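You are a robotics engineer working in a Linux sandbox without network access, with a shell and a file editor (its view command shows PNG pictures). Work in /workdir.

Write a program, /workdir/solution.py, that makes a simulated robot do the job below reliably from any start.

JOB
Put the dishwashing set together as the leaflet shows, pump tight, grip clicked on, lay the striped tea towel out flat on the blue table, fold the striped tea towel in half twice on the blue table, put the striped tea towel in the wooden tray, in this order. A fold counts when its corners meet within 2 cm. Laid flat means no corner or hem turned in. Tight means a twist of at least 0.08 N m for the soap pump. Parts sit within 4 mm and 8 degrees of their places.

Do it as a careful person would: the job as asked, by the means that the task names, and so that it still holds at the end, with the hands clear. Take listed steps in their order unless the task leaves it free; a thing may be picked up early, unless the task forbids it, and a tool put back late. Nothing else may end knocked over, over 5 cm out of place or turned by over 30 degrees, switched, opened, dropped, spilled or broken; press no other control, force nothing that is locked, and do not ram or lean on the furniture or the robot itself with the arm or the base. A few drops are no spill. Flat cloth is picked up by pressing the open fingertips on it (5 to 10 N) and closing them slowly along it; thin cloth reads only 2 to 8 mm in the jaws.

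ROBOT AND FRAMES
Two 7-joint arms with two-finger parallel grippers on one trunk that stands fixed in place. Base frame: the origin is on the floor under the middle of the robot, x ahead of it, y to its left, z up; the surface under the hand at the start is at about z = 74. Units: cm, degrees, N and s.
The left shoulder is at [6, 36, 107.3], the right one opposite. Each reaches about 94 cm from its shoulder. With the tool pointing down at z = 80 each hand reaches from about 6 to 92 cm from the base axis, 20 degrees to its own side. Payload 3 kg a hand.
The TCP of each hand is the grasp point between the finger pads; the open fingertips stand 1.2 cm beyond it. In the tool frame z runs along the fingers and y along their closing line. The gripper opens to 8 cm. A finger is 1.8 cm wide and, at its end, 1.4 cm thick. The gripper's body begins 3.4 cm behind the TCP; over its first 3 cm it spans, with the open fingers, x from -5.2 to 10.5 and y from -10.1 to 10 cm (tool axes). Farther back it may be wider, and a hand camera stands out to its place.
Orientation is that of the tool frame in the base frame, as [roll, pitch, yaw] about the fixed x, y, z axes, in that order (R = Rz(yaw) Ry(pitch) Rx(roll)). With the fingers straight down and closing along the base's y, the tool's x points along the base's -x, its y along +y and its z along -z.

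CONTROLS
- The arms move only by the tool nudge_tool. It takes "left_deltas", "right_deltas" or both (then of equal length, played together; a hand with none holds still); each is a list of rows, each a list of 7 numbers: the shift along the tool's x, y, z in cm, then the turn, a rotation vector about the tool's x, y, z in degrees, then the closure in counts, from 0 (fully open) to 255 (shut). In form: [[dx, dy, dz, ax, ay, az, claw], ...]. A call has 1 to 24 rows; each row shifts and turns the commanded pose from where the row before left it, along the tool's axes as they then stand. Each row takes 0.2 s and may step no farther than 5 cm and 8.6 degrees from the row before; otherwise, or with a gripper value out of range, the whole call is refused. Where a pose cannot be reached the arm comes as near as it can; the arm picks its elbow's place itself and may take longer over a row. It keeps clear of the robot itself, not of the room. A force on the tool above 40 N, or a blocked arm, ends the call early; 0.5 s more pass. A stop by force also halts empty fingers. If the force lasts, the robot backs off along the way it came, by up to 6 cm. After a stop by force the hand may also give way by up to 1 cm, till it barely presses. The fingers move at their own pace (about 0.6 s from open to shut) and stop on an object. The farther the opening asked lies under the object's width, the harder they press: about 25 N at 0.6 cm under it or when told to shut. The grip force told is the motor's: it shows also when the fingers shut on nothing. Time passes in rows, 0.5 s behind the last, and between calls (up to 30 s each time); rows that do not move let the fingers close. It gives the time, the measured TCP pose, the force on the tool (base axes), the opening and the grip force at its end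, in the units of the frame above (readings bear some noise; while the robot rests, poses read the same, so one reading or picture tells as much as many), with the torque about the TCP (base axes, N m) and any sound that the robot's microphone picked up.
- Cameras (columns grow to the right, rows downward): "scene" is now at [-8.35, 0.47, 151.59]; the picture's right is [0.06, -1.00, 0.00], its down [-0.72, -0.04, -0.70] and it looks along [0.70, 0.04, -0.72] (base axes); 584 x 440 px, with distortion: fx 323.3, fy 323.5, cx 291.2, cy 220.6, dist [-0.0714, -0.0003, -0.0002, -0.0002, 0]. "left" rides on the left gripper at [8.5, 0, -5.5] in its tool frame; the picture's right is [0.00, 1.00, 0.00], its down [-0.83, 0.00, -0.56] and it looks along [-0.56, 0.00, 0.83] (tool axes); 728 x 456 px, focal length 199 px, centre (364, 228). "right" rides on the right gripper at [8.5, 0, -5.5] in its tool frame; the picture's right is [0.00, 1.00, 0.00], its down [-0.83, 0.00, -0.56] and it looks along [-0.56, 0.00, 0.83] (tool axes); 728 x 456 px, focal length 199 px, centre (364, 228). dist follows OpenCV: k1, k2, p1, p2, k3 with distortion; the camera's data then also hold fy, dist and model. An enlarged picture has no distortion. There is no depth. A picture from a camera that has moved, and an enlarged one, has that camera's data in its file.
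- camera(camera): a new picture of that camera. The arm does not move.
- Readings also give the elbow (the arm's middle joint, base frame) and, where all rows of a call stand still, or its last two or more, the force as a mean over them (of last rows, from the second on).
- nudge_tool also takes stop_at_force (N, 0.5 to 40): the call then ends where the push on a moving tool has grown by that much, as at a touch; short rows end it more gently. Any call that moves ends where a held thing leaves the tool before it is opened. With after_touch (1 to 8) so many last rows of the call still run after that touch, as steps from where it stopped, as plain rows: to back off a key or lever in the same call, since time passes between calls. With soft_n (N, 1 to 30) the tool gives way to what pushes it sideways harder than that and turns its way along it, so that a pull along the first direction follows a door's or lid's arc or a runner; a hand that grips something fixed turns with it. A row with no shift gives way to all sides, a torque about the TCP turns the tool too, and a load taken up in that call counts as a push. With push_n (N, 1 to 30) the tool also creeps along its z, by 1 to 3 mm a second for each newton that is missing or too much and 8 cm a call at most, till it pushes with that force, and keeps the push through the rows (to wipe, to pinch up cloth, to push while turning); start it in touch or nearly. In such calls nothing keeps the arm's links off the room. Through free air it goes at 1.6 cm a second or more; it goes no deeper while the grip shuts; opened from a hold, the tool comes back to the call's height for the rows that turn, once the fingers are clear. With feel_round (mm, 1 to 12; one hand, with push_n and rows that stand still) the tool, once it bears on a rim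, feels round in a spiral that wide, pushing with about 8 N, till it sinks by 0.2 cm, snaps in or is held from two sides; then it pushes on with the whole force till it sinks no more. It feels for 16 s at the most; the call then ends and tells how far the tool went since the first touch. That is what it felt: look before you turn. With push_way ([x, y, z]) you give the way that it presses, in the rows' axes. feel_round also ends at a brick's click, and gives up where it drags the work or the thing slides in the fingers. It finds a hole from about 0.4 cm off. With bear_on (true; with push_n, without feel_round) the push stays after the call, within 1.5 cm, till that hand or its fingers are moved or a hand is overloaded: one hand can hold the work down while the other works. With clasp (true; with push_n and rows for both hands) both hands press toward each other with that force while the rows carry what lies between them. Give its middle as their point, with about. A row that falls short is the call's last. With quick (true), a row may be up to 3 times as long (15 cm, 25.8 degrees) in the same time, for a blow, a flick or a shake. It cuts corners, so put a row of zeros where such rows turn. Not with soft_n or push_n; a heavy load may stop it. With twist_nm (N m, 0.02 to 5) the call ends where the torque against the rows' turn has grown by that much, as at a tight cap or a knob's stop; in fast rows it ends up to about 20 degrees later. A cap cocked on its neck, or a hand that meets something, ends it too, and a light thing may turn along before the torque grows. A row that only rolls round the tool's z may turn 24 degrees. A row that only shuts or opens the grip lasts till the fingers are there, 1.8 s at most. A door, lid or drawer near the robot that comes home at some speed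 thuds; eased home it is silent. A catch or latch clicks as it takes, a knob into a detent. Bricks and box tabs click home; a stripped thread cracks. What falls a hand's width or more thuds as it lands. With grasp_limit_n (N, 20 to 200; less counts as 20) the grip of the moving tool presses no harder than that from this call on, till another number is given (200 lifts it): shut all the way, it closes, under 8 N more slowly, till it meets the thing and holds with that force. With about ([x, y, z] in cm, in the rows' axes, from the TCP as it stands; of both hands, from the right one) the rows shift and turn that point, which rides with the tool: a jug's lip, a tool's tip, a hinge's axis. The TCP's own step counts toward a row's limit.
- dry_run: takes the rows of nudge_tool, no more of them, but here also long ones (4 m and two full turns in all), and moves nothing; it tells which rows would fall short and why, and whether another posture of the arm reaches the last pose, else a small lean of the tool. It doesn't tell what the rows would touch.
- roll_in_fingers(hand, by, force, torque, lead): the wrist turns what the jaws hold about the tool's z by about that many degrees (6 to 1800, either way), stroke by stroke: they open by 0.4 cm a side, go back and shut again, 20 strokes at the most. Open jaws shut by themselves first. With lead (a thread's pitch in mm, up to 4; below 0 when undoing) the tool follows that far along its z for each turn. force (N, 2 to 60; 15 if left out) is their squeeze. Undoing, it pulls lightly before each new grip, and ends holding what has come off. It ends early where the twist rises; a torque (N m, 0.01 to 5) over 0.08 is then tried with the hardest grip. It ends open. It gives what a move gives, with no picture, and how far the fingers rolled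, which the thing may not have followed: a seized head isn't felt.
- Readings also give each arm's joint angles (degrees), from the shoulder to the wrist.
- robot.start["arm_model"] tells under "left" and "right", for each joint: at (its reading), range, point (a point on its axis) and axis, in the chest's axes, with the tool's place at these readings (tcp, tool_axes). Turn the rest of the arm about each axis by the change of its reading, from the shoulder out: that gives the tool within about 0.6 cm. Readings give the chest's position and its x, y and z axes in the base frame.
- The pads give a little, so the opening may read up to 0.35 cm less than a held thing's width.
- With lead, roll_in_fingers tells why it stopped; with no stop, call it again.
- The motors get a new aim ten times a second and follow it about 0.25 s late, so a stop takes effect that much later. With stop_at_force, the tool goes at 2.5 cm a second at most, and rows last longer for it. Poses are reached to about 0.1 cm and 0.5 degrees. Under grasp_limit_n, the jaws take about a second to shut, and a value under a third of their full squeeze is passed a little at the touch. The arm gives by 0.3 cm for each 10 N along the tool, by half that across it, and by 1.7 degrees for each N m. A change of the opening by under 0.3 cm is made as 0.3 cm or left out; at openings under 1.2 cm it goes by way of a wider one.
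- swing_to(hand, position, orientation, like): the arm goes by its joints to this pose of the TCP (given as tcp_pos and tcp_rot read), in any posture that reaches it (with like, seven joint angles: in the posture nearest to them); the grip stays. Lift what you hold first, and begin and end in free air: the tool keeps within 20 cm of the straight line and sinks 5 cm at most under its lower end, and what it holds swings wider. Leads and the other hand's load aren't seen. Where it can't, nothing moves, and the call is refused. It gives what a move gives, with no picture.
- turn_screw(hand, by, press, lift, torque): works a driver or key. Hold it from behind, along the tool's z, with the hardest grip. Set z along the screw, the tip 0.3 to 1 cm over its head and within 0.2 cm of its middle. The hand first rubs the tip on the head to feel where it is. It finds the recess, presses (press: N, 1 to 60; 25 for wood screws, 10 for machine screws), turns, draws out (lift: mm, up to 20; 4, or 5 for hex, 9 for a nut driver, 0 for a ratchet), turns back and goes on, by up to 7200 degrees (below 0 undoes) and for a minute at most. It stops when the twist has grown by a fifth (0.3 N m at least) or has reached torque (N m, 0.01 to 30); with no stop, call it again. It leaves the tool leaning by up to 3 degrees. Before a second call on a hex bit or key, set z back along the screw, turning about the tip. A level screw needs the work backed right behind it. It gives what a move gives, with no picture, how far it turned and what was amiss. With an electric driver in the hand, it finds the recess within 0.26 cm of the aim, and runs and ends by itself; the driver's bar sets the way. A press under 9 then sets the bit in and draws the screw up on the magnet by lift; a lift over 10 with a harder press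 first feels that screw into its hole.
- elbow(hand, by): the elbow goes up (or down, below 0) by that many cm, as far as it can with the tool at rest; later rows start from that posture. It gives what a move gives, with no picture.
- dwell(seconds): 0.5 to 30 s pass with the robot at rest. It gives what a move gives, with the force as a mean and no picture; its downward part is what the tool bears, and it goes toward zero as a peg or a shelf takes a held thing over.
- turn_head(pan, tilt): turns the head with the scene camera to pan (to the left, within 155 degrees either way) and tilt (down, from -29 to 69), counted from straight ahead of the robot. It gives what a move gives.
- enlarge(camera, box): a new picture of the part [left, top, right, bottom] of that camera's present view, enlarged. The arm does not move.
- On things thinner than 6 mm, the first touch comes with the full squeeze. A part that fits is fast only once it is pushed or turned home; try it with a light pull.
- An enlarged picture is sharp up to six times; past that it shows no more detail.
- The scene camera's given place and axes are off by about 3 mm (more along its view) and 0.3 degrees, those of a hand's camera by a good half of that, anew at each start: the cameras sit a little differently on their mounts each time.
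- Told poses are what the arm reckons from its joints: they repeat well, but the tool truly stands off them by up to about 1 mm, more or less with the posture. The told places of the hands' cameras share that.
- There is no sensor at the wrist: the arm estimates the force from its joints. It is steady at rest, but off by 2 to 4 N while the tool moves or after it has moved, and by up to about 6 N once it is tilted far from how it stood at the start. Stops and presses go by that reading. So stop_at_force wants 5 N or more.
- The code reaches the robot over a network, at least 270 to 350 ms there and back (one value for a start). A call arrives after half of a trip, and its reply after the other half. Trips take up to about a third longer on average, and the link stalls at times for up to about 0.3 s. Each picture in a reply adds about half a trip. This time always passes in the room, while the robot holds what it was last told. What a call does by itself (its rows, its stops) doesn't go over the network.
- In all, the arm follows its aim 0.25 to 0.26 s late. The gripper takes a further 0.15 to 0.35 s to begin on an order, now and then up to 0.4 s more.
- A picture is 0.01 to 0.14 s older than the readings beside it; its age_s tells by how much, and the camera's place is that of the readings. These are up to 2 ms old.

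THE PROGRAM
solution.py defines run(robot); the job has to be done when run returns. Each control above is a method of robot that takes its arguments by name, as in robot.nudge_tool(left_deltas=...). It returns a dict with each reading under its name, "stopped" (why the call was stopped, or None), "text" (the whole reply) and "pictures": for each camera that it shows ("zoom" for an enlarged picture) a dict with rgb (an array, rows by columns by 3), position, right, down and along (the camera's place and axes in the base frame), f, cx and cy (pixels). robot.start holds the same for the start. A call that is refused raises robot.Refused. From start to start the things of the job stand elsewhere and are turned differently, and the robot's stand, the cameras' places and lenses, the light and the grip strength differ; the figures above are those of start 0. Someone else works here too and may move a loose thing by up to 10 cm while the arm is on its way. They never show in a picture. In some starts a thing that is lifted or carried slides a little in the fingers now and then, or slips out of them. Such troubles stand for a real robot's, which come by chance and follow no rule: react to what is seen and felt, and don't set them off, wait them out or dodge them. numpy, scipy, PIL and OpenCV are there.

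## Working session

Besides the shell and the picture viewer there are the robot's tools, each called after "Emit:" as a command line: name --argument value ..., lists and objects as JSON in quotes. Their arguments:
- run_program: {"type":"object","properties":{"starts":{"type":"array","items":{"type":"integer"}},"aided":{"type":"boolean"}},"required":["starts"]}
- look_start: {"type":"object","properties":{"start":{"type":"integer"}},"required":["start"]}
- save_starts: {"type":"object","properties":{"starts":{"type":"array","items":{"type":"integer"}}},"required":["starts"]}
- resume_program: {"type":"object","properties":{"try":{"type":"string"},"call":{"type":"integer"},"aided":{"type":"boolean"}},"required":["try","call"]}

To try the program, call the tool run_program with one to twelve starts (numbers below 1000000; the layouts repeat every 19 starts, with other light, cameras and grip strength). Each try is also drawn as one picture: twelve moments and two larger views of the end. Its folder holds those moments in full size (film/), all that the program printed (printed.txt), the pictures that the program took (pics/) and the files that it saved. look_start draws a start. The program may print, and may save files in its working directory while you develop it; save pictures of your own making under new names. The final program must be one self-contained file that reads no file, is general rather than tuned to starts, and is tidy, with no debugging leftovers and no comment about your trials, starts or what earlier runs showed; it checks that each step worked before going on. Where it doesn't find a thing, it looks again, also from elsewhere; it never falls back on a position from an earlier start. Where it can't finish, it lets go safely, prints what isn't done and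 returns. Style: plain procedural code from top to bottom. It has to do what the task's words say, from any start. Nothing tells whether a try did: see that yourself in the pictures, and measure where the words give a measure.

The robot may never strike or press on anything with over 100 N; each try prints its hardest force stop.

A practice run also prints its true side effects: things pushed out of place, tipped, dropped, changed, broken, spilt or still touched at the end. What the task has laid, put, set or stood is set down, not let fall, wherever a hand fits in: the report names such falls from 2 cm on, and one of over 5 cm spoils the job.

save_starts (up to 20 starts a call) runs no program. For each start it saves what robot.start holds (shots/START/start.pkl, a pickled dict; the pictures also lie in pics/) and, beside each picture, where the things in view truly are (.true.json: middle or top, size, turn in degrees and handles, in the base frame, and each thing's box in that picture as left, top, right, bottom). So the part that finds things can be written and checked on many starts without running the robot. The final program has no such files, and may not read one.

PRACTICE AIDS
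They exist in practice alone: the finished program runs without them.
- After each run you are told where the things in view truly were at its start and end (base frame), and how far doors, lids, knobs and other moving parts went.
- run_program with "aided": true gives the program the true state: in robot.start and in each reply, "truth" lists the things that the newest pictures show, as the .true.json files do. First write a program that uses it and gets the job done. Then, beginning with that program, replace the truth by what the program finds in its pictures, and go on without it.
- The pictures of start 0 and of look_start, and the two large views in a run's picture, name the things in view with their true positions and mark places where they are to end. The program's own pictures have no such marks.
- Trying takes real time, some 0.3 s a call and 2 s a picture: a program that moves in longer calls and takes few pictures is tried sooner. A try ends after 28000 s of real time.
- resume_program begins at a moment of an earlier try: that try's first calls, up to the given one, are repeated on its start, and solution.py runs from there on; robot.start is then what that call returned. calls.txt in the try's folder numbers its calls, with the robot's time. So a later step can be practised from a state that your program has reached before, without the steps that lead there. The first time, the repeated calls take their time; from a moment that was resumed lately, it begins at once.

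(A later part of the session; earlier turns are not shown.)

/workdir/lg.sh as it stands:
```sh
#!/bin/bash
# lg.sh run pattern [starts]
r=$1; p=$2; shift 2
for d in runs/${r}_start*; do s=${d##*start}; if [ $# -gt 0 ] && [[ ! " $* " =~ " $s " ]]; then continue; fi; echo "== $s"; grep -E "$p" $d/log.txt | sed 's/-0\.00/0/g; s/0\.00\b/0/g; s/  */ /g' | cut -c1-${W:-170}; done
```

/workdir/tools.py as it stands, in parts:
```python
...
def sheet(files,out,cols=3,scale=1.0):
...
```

Emit:
run_program --starts '[9,4,14,3]' --aided true

```text
start 9: the program ran to its end; ended at 397 s after 147 calls; force stops 0; side effects: st base on the floor; st grid on the floor; st pad1 on the floor; st soap on the floor; st brush on the floor; st knob on the floor; picture: runs/018_start9/film.png
truly, at the start (base frame, cm): stoneware organizer middle [73.2, 5.4, 75.5], turned 90.0 degrees; drain insert middle [55.5, -3.5, 76.3], turned 98.0 degrees; scouring pad middle [46.8, -0.1, 76.5], turned 52.0 degrees; scouring pad middle [49.2, 26.5, 76.5], turned 113.0 degrees; amber soap bottle middle [61.2, 27.1, 79.1], turned -173.0 degrees; brush cup middle [47.5, -10.1, 75.4], turned 0.0 degrees; dish soap cake middle [64.5, -8.8, 74.6], turned 12.0 degrees; pot brush head middle [46.7, -26.1, 76.3], turned 62.0 degrees; soap pump middle [61.6, 11.7, 76.2], turned 125.0 degrees; pot brush grip middle [57.9, -13.9, 75.8], turned 149.0 degrees; striped tea towel middle [61.1, -33.9, 76.4], its own corners [[64.0, -33.2, 75.1], [76.3, -34.0, 75.5], [61.8, -26.8, 76.9], [48.6, -40.7, 74.1]], 20% lying open; blue table top [69.9, -25.0, 74.0], turned -90.0 degrees; tray top [60.0, -62.0, 74.5], turned -90.0 degrees; pump stand middle [57.1, 14.0, 78.2], turned -103.0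 degrees
truly, at the end (base frame, cm): stoneware organizer middle [26.5, 52.2, 2.0], turned 46.0 degrees; drain insert middle [36.5, 46.7, 2.8], turned 143.0 degrees; scouring pad middle [42.1, 51.8, 3.0], turned -16.0 degrees; scouring pad middle [49.2, 26.5, 76.5], turned 113.0 degrees; amber soap bottle middle [61.2, 27.1, 79.1], turned -173.0 degrees; brush cup middle [-230.3, -599.8, -5998.6], turned -20.0 degrees; dish soap cake middle [42.2, 56.2, 2.6], turned 20.0 degrees; pot brush head middle [34.3, 86.9, 2.5], turned 106.0 degrees; soap pump middle [61.6, 11.7, 76.2], turned 125.0 degrees; pot brush grip middle [39.7, 11.0, 2.1], turned 132.0 degrees; striped tea towel middle [59.4, -45.3, 75.1], its own corners [[49.3, -30.1, 74.2], [71.8, -22.2, 74.1], [52.4, -44.0, 74.4], [54.8, -66.2, 75.2]], 46% lying open; blue table top [69.9, -25.0, 74.0], turned -90.0 degrees; tray top [60.0, -62.0, 74.5], turned -90.0 degrees; wooden tray middle [60.0, -62.0, 75.1], turned -90.0 degrees; pump stand middle [57.1, 14.0, 78.2], turned -103.0 degrees; leaflet middle [89.7, 3.0, 87.3], turned -90.0 degrees

start 4: the program crashed; ended at 390 s after 148 calls; force stops 1, the hardest at 40 N; side effects: st base on the floor; st grid on the floor; st pad2 on the floor; st dish on the floor; st brush on the floor; st knob on the floor; picture: runs/018_start4/film.png
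truly, at the start (base frame, cm): stoneware organizer middle [73.0, 41.1, 75.5], turned -92.0 degrees; drain insert middle [61.0, 30.7, 76.3], turned -87.0 degrees; scouring pad middle [50.8, 60.4, 76.5], turned 88.0 degrees; scouring pad middle [47.0, 33.0, 76.5], turned -153.0 degrees; amber soap bottle middle [62.7, 42.2, 79.1], turned 67.0 degrees; brush cup middle [52.2, 25.5, 75.4], turned -6.0 degrees; dish soap cake middle [73.2, 22.6, 74.6], turned -83.0 degrees; pot brush head middle [56.5, 15.4, 76.3], turned -155.0 degrees; soap pump middle [63.2, 55.7, 76.2], turned 96.0 degrees; pot brush grip middle [62.8, 21.9, 75.8], turned -13.0 degrees; striped tea towel middle [61.0, 1.3, 76.7], its own corners [[62.8, 0.4, 75.8], [73.2, 4.6, 75.5], [57.4, 6.9, 78.6], [57.2, -7.7, 74.9]], 16% lying open; blue table top [69.9, 10.0, 74.0], turned -90.0 degrees; tray top [60.0, -27.0, 74.5], turned -90.0 degrees; pump stand middle [59.7, 50.4, 78.2], turned -92.0 degrees; wooden tray middle [60.0, -27.0, 75.1], turned -90.0 degrees
truly, at the end (base frame, cm): stoneware organizer middle [10.7, 100.1, 1.5], turned -165.0 degrees; drain insert middle [40.0, 78.0, 2.0], turned 66.0 degrees; scouring pad middle [50.8, 60.4, 76.5], turned 88.0 degrees; scouring pad middle [41.4, 90.3, 1.7], turned 1.0 degrees; amber soap bottle middle [62.7, 42.6, 79.1], turned 66.0 degrees; brush cup middle [32.4, 75.9, 2.0], turned 83.0 degrees; dish soap cake middle [73.2, 22.6, 74.6], turned -83.0 degrees; pot brush head middle [41.0, 84.0, 2.5], turned 83.0 degrees; soap pump middle [63.2, 55.7, 76.2], turned 96.0 degrees; pot brush grip middle [32.1, 85.8, 2.3], turned -19.0 degrees; striped tea towel middle [61.2, 10.0, 74.3], its own corners [[53.3, 32.2, 76.4], [63.5, 29.5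, 74.6], [66.1, -13.0, 74.2], [49.8, -7.1, 74.1]], 71% lying open; blue table top [69.9, 10.0, 74.0], turned -90.0 degrees; tray top [60.0, -27.0, 74.5], turned -90.0 degrees; pump stand middle [59.7, 50.4, 78.2], turned -92.0 degrees; leaflet middle [88.8, 39.2, 87.3], turned -90.0 degrees
Traceback (most recent call last):
  File "solution.py", line 1736, in run
    open_out()
    ~~~~~~~~^^
  File "solution.py", line 1596, in open_out
    first = take_tip("right", chart, sorted(tips, key=lambda tip: -tip.score - 0.01 * tip.place[1]))
  File "solution.py", line 1573, in take_tip
    if not pinch(hand, *options[0]):
           ~~~~~^^^^^^^^^^^^^^^^^^^
  File "solution.py", line 1465, in pinch
    travel(hand, raised(pose, 7))
    ~~~~~~^^^^^^^^^^^^^^^^^^^^^^^
  File "solution.py", line 662, in travel
    stopped = move(hand, *way_over(hand, tool(hand), goal, boxes, obstacles(*but)))
  File "solution.py", line 576, in move
    return play({hand: through(hand, goals, step)}, **options)
  File "solution.py", line 569, in play
    stopped = command("nudge_tool", **rows, **options)["stopped"]
              ~~~~~~~^^^^^^^^^^^^^^^^^^^^^^^^^^^^^^^^^
  File "solution.py", line 1678, in command
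    r=_command(name,**k)
  File "solution.py", line 507, in command
    reply = getattr(state["robot"], name)(**arguments)
Refused: row 1 steps farther than a row can; nothing moved

start 14: the program ran to its end; ended at 352 s after 129 calls; force stops 2, the hardest at 61 N; side effects: st grid on the floor; st bottle on the floor; st brush on the floor; st base is still touched; st towel is still touched; picture: runs/018_start14/film.png
truly, at the start (base frame, cm): stoneware organizer middle [56.1, 29.3, 75.5], turned -90.0 degrees; drain insert middle [45.8, 24.2, 76.3], turned -170.0 degrees; scouring pad middle [36.7, 44.7, 76.5], turned -20.0 degrees; scouring pad middle [28.7, 37.6, 76.5], turned 82.0 degrees; amber soap bottle middle [42.7, 34.2, 79.1], turned -108.0 degrees; brush cup middle [32.9, 21.5, 75.4], turned -67.0 degrees; dish soap cake middle [53.9, 11.6, 74.6], turned -135.0 degrees; pot brush head middle [35.9, 5.1, 76.3], turned 169.0 degrees; soap pump middle [50.8, 52.6, 76.5], turned 174.0 degrees; pot brush grip middle [35.8, 38.2, 75.8], turned -178.0 degrees; striped tea towel middle [48.9, -5.9, 76.4], its own corners [[52.1, -7.8, 74.1], [61.3, -0.6, 76.2], [48.1, -2.8, 80.3], [37.9, -16.8, 74.1]], 18% lying open; blue table top [54.9, 5.0, 74.0], turned -90.0 degrees; tray top [45.0, -32.0, 74.5], turned -90.0 degrees; pump stand middle [51.1, 47.4, 78.2], turned -61.0 degrees; leaflet middle [72.8, 25.4, 87.3], turned -93.0 degrees; wooden tray middle [45.0, -32.0, 75.1], turned -90.0 degrees
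truly, at the end (base frame, cm): stoneware organizer middle [30.9, 44.8, 106.9], turned 80.0 degrees; drain insert middle [-18.1, 29.1, 2.3], turned 108.0 degrees; scouring pad middle [36.6, 44.8, 76.5], turned -18.0 degrees; scouring pad middle [28.7, 37.6, 76.5], turned 82.0 degrees; amber soap bottle middle [22.1, 80.1, 5.6], turned -21.0 degrees; brush cup middle [22.1, 79.3, 12.1], turned -19.0 degrees; dish soap cake middle [51.3, 18.5, 74.6], turned -90.0 degrees; pot brush head middle [20.0, 73.1, 2.5], turned 165.0 degrees; soap pump middle [50.8, 52.5, 76.5], turned 174.0 degrees; pot brush grip middle [35.8, 38.2, 75.8], turned -178.0 degrees; striped tea towel middle [36.8, 53.9, 92.2], its own corners [[35.7, 49.0, 86.0], [34.8, 46.4, 108.9], [35.6, 48.5, 80.0], [38.0, 57.3, 74.1]], 11% lying open; blue table top [54.9, 5.0, 74.0], turned -90.0 degrees; tray top [44.4, -33.6, 74.5], turned -93.0 degrees; pump stand middle [51.1, 47.4, 78.2], turned -61.0 degrees; leaflet middle [72.8, 25.4, 87.3], turned -93.0 degrees

start 3: the program ran to its end; ended at 519 s after 194 calls; force stops 0; side effects: st base on the floor; st pad1 on the floor; st pad2 on the floor; st soap on the floor; st brush on the floor; st knob on the floor; picture: runs/018_start3/film.png
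truly, at the start (base frame, cm): stoneware organizer middle [77.5, 32.7, 75.5], turned 80.0 degrees; drain insert middle [73.9, -1.6, 76.3], turned 38.0 degrees; scouring pad middle [71.6, 16.2, 76.5], turned -5.0 degrees; scouring pad middle [61.1, 25.7, 76.5], turned 144.0 degrees; amber soap bottle middle [51.3, 37.5, 79.1], turned 23.0 degrees; brush cup middle [52.4, 26.6, 75.4], turned -131.0 degrees; dish soap cake middle [53.9, -8.7, 74.6], turned -96.0 degrees; pot brush head middle [55.9, 6.4, 76.3], turned 38.0 degrees; soap pump middle [64.8, 42.6, 76.2], turned 24.0 degrees; pot brush grip middle [67.2, 10.0, 75.8], turned 177.0 degrees; striped tea towel middle [63.5, -16.3, 76.3], its own corners [[66.7, -16.2, 74.4], [77.5, -11.3, 75.4], [61.4, -9.2, 77.4], [56.0, -26.3, 74.1]], 20% lying open; blue table top [74.9, -5.0, 74.0], turned -90.0 degrees; tray top [65.0, -42.0, 74.5], turned -90.0 degrees; pump stand middle [60.9, 37.1, 78.2], turned -98.0 degrees; wooden tray middle [65.0, -42.0, 75.1], turned -90.0 degrees
truly, at the end (base frame, cm): stoneware organizer middle [18.0, 67.7, 2.7], turned 98.0 degrees; drain insert middle [76.1, 7.8, 76.3], turned 40.0 degrees; scouring pad middle [46.4, 70.6, 3.0], turned -173.0 degrees; scouring pad middle [39.3, 69.9, 3.7], turned 156.0 degrees; amber soap bottle middle [51.3, 37.5, 79.1], turned 23.0 degrees; brush cup middle [52.4, 26.6, 75.4], turned -131.0 degrees; dish soap cake middle [26.2, 64.5, 0.6], turned 80.0 degrees; pot brush head middle [32.4, 77.8, 2.2], turned -104.0 degrees; soap pump middle [64.8, 42.6, 76.2], turned 24.0 degrees; pot brush grip middle [19.4, 66.8, 1.8], turned -160.0 degrees; striped tea towel middle [61.4, -5.7, 74.7], its own corners [[67.0, -22.8, 74.1], [46.9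, -27.5, 74.3], [47.8, 7.0, 74.1], [76.3, 12.3, 75.2]], 76% lying open; blue table top [74.9, -5.0, 74.0], turned -90.0 degrees; tray top [65.0, -42.0, 74.5], turned -90.0 degrees; pump stand middle [60.9, 37.1, 78.2], turned -98.0 degrees
```

```bash
cd /workdir && cat > ch.sh <<'E'
#!/bin/bash
# ch.sh RUN START [first last] [cols scale]: sheet of chart pictures
rm -f v.png; python - "$@" <<'P'
import sys,glob; from tools import *
a=sys.argv[1:]; F=[f for s in a[1].split(',') for f in sorted(glob.glob(f'runs/{a[0]}_start{s}/chart*.jpg'))[int(a[2]) if len(a)>2 else 0:int(a[3]) if len(a)>3 else 99]]
sheet(F,'v.png',int(a[4]) if len(a)>4 else 4,float(a[5]) if len(a)>5 else .65)
P
E
chmod +x ch.sh; W=165 ./lg.sh 018 '.' 3 | cut -c1-150; ./ch.sh 018 3
```

```text
== 3
 20.5 ! nudge_tool ['heard: thud']
 33.6 ! nudge_tool ['heard: thud']
 63.4 ! nudge_tool ['heard: thud']
 76.6 ! nudge_tool ['heard: thud']
 88.7 ! nudge_tool ['heard: thud']
 104.7 ! nudge_tool ['heard: thud']
 111.6 chart #0 area 0.23 [66.7 -16.2 74.4] [77.5 -11.3 75.4] [61.4 -9.2 77.4] [56.0 -26.3 74.1] open 0.2 top 80.3
 111.6 take right [50.1 -18.2] 0.31 False [55 -20 75 69 -0 -0]
 125.2 pinch right 0.49
 148.6 chart #1 area 0.31 [58.7 -19.8 74.1] [58.7 -13.5 74.1] [51.3 -37.8 75.6] [66.2 -43.5 74.6] open 0.31 top 79.6
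 148.6 take right [57.7 -10.6] 0.65 True [58 -15 75 25 -0 -0]
 160.4 pinch right 0.41
 178.4 chart #2 area 0.31 [60.7 -40.4 74.6] [61.7 -46.2 75.7] [63.1 -21.3 74.1] [67.3 -4.2 74.2] open 0.32 top 83.6
 178.4 take left [66.9 -3.8] 0.92 True [69 -8 75 -140 12 -0]
 193.4 pinch left 0.25
 201.7 span 41.7 [1.2, -1.8, -0.1] [0.5, 4.2, -0.3] [66.7 -19.6 103.1] [63.2 -29.3 109.4] [59.8 2.2 92.1] [61.7 16.0 113.8] open 0.18 top 117.6
 222.9 chart #3 area 0.54 [65.4 -21.4 75.1] [52.8 -28.8 74.1] [69.8 4.8 74.1] [47.8 14.5 74.2] open 0.54 top 76.8
 222.9 take left [70.1 5.0] 0.97 False [67 2 75 -25 -0 0]
 235.4 pinch left 0.28
 242.0 span 32.1 [-0.1, 0.0, -1.7] [-0.6, 2.1, -0.9] [66.5 -9.9 107.1] [63.6 -23.3 109.9] [62.1 11.3 114.3] [55.6 9.0 90.6] open 0.21 top 117.8
 269.9 chart #4 area 0.40 [58.8 -9.5 75.4] [53.6 -21.9 74.1] [49.6 14.6 74.1] [63.1 11.2 74.1] open 0.38 top 78.3
 273.9 chart #5 area 0.40 [58.8 -9.5 75.4] [53.6 -21.9 74.1] [49.6 14.6 74.1] [63.1 11.2 74.1] open 0.38 top 78.3
 273.9 take right [66.7 10.2] 1.00 True [64 6 75 165 0 0]
 290.4 pinch right 0.52
 308.9 chart #6 area 0.35 [62.1 -4.9 74.9] [62.8 -4.6 74.1] [72.9 -26.4 74.1] [62.8 -43.1 79.0] open 0.34 top 83.4
 308.9 take left [57.5 -3.2] 0.96 True [58 -8 75 -10 -0 0]
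 320.4 pinch left 0.5
 328.3 span 40.1 [0.9, -1.2, 0.2] [1.1, 3.1, -0.9] [71.6 4.9 106.2] [64.8 16.3 113.9] [66.1 -18.6 95.2] [62.4 -26.7 112.8] open 0.22 top 118.4
 347.1 chart #7 area 0.52 [59.2 9.7 75.5] [50.1 18.7 74.1] [71.1 -17.8 74.1] [50.3 -24.1 74.1] open 0.5 top 77.0
 347.1 take left [49.9 18.8] 0.30 True [50 14 75 1 0 -0]
 359.2 pinch left 1.28
 366.9 span 42.5 [0.2, -3.2, -1.9] [0.8, 3.6, 0.2] [64.3 4.6 104.0] [61.0 19.2 106.5] [66.0 -19.7 95.6] [62.1 -27.1 113.0] open 0.22 top 118.3
 384.3 chart #8 area 0.55 [62.3 4.7 74.1] [50.6 19.2 75.6] [71.1 -18.5 74.1] [49.7 -25.8 74.1] open 0.54 top 77.2
 384.3 take left [62.3 4.8] 0.91 True [59 2 75 -40 -0 0]
 395.9 pinch left 0.26
 403.6 span 33.1 [1.9, -0.6, -2.6] [0.7, 2.9, -1.9] [62.4 12.3 114.2] [57.9 13.4 89.6] [65.4 -29.2 93.8] [61.3 -21.5 113.6] open 0.16 top 117.6
 428.3 chart #9 area 0.75 [46.7 15.3 74.1] [65.5 15.2 74.1] [72.6 -29.1 74.2] [49.2 -22.7 74.1] open 0.72 top 76.6
 431.7 chart #10 area 0.75 [46.7 15.3 74.1] [65.5 15.2 74.1] [72.6 -29.1 74.2] [49.2 -22.7 74.1] open 0.72 top 76.6
 431.7 take right [65.3 15.0] 0.97 False [65 10 75 15 0 -0]
 443.8 pinch right 0.24
 461.5 chart #11 area 0.38 [56.6 -25.9 76.2] [59.4 -43.6 79.3] [56.2 -8.0 75.2] [70.4 -6.4 74.1] open 0.39 top 83.4
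 461.5 take left [56.1 -8.2] 1.00 False [58 -12 75 -175 -0 -0]
 477.9 pinch left 0.29
 485.6 span 30.3 [1.4, -1.9, -0.4] [0.2, 5.4, -1.1] [57.1 -25.0 91.5] [60.3 -22.9 113.3] [59.4 10.0 112.5] [65.9 14.1 90.0] open 0.18 top 117.7
 518.7 chart #12 area 0.84 [67.0 -22.8 74.1] [46.9 -27.5 74.3] [47.8 7.0 74.1] [76.3 12.3 75.2] open 0.76 top 79.2
```

View /workdir/v.png

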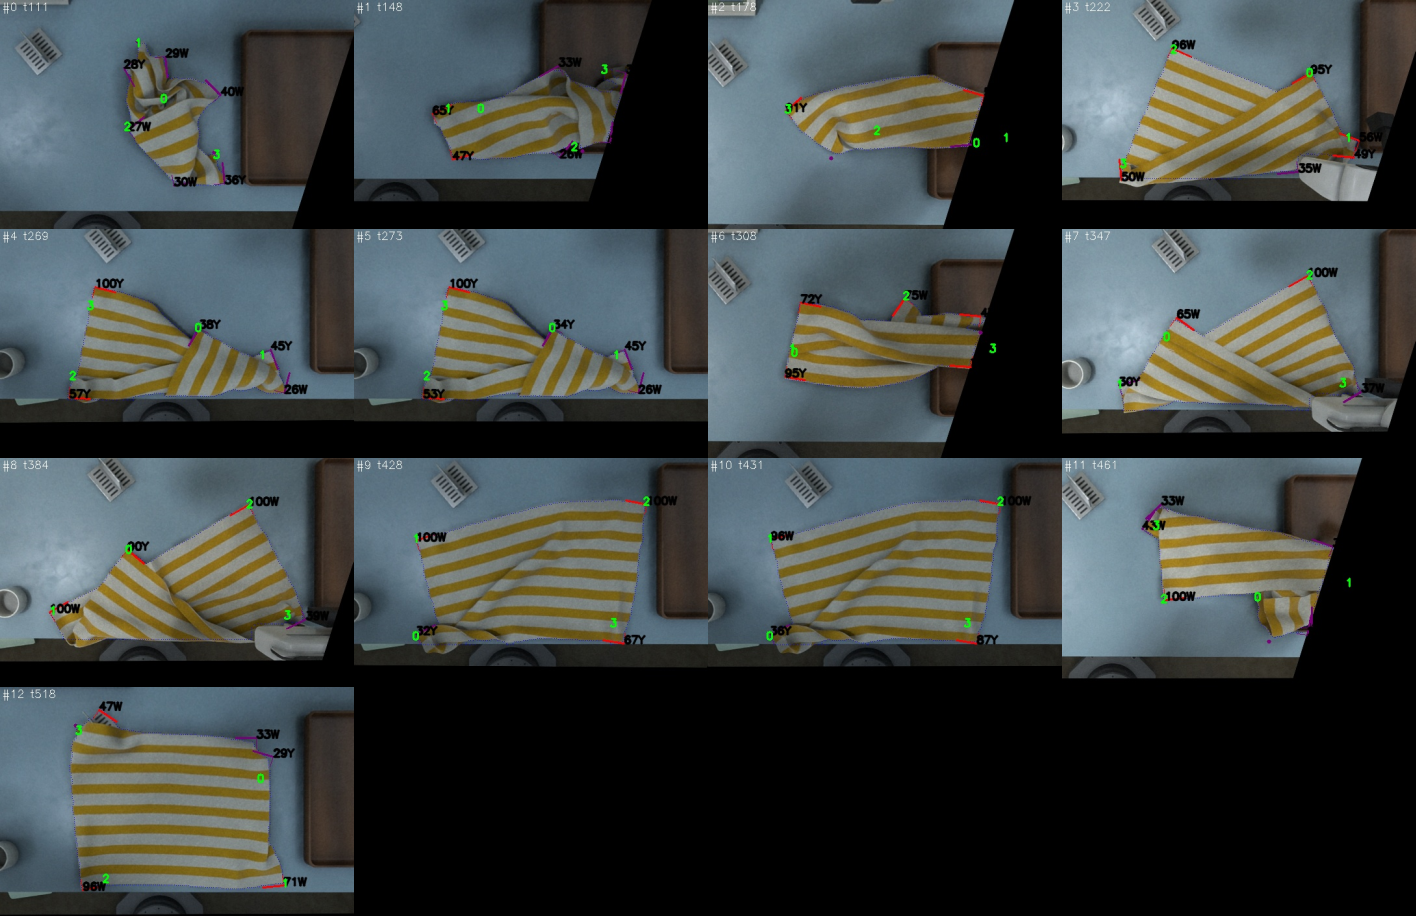

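```bash
cd /workdir && for s in 9 4 14; do echo == $s; grep -v thud runs/018_start$s/log.txt | sed -E 's/\[[-0-9. ]+\] \[[-0-9. ]+\] \[[-0-9. ]+\] \[[-0-9. ]+\] open.*//' | cut -c1-120 | awk '{printf "%s |", $0} /chart/{print ""}' | sed 's/  */ /g' ; done; ./ch.sh 018 9,4,14 0 9 5 .52
```

```text
== 9
 93.1 ! nudge_tool ['heard: crash'] | 114.8 chart #0 area 0.23 |
 114.8 take right [43.3 -36.8] 0.88 True [48 -38 75 55 -0 -0] | 127.6 pinch right 0.3 | 144.3 chart #1 area 0.51 |
 144.3 take left [51.3 -18.8] 0.97 False [50 -23 75 -30 0 0] | 156.2 pinch left 0.25 | 163.9 span 44.6 [-1.7, -3.9, 1.2] [0.1, 3.6, 0.3] | 180.8 chart #2 area 0.56 |
 180.8 take left [51.3 -13.6] 1.00 True [54 -17 75 -155 -0 -0] | 195.2 pinch left 0.2 | 202.9 span 34.5 [-3.3, -4.9, 0.7] [0.6, 3.2, -0.5] | 235.3 chart #3 area 0.42 |
 238.6 chart #4 area 0.42 |
 238.6 take right [47.1 -9.0] 0.80 False [49 -13 75 15 0 -0] | 250.2 pinch right 0.4 | 267.4 chart #5 area 0.44 |
 267.4 take left [60.1 -17.8] 1.00 True [58 -22 75 -35 -9 -0] | 279.0 pinch left 0.23 | 286.8 span 45.8 [-3.0, -5.9, 1.6] [-0.3, 2.5, 0.0] | 303.8 chart #6 area 0.58 |
 303.8 take left [51.1 -15.0] 1.00 False [54 -18 75 -150 -0 -0] | 317.9 pinch left 0.25 | 325.7 span 33.7 [-0.6, -4.4, 1.7] [0.1, 1.5, 0.1] | 360.1 chart #7 area 0.42 |
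 363.4 chart #8 area 0.42 |
 363.4 take right [47.9 -8.6] 0.45 True [52 -11 75 62 -0 -0] | 375.4 pinch right 0.45 | 391.2 chart #9 area 0.49 |
 391.2 SETBACK the left hand cannot get at the towel |== 4
 91.0 ! nudge_tool stopped in row 22 (left hand): the force on the tool passed its limit at 40 N (the readings are f | 107.9 chart #0 area 0.19 |
 107.9 take right [49.7 -1.2] 0.30 True [54 -3 75 74 -0 -0] | 121.3 pinch right 0.73 | 145.0 chart #1 area 0.43 |
 145.0 take right [55.1 8.2] 1.00 False [56 4 75 25 -0 -0] | 156.3 pinch right 0.22 | 174.5 chart #2 area 0.37 |
 174.5 take left [64.1 16.2] 0.44 True [63 12 75 -19 -0 0] | 186.9 pinch left 0.35 | 195.7 span 45.6 [1.0, -2.0, 1.0] [0.2, 4.8, -1.1] | 213.8 chart #3 area 0.26 |
 213.8 take left [42.1 35.2] 0.30 True [42 31 75 4 0 -0] | 225.9 pinch left 0.68 | 234.4 span 46.8 [0.1, -2.6, 1.9] [-0.3, 1.9, 0.4] | 251.8 chart #4 area 0.39 |
 251.8 take left [62.7 16.4] 0.94 False [59 14 75 -40 -0 0] | 264.0 pinch left 0.24 | 271.0 span 32.2 [-0.3, -2.5, -0.8] [-1.1, 2.4, 0.2] | 298.9 chart #5 area 0.62 |
 303.0 chart #6 area 0.63 |
 303.0 take right [40.1 32.0] 0.54 True [41 28 75 175 -0 -0] | 318.9 pinch right 0.24 | 339.8 chart #7 area 0.34 |
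 339.8 take left [62.5 10.2] 0.59 True [61 6 75 -10 -0 0] | 351.3 pinch left 0.24 | 358.1 span 33.8 [0.2, -2.8, 0.3] [-0.5, 3.0, 0.8] | 382.5 chart #8 area 0.78 |
 386.6 chart #9 area 0.78 |
 386.6 take right [53.3 33.4] 0.55 False [55 29 75 225 21 -0] | 389.7 ! nudge_tool ['right hand out of reach, approached as far as the arm can: row 7 (row 7: the arm is stretched; |== 14
 57.1 ! nudge_tool stopped in row 4 (left hand): the held thing left the tool; the commanded pose is now the measure | 77.6 ! nudge_tool stopped in row 22 (left hand): the force on the tool passed its limit at 40 N (the readings are f | 94.8 chart #0 area 0.20 |
 94.8 take right [37.3 -13.0] 0.25 False [42 -12 75 103 -0 -0] | 108.9 pinch right 1.14 | 132.0 chart #1 area 0.45 |
 132.0 take right [50.1 6.8] 1.00 False [51 2 75 30 0 -0] | 143.3 pinch right 0.24 | 160.2 chart #2 area 0.49 |
 160.2 take left [34.9 3.6] 1.00 False [37 -1 75 -170 0 -0] | 176.4 pinch left 0.0 | 179.4 SETBACK the fingers did not get hold of the towel | 196.3 chart #3 area 0.49 |
 196.3 take right [34.9 2.6] 1.00 False [37 -2 75 10 0 -0] | 207.8 pinch right 0.22 | 225.3 chart #4 area 0.34 |
 225.3 take left [44.1 12.2] 0.41 True [45 9 75 6 -0 -0] | 236.6 pinch left 0.19 | 244.6 span 47.0 [-0.1, -4.1, 0.1] [0.7, 3.0, -0.2] | 253.0 ! nudge_tool stopped in row 3 (left hand): the force on the tool passed its limit at 61 N (the readings are fr | 253.0 SETBACK the towel slipped or was held fast: stopped in row 3 (left hand): the force on the tool passed its limit | 270.7 chart #5 area 0.64 |
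 270.7 take right [39.5 15.0] 0.78 False [43 12 75 35 -0 -0] | 282.0 pinch right 0.19 | 299.3 chart #6 area 0.34 |
 299.3 take left [34.9 1.0] 0.97 False [39 -1 75 -105 -0 -0] | 312.5 pinch left 0.18 | 319.7 span 35.2 [-1.4, -2.9, 1.1] [-0.5, 0.5, 1.5] | 351.3 SETBACK the towel was not seen |
```

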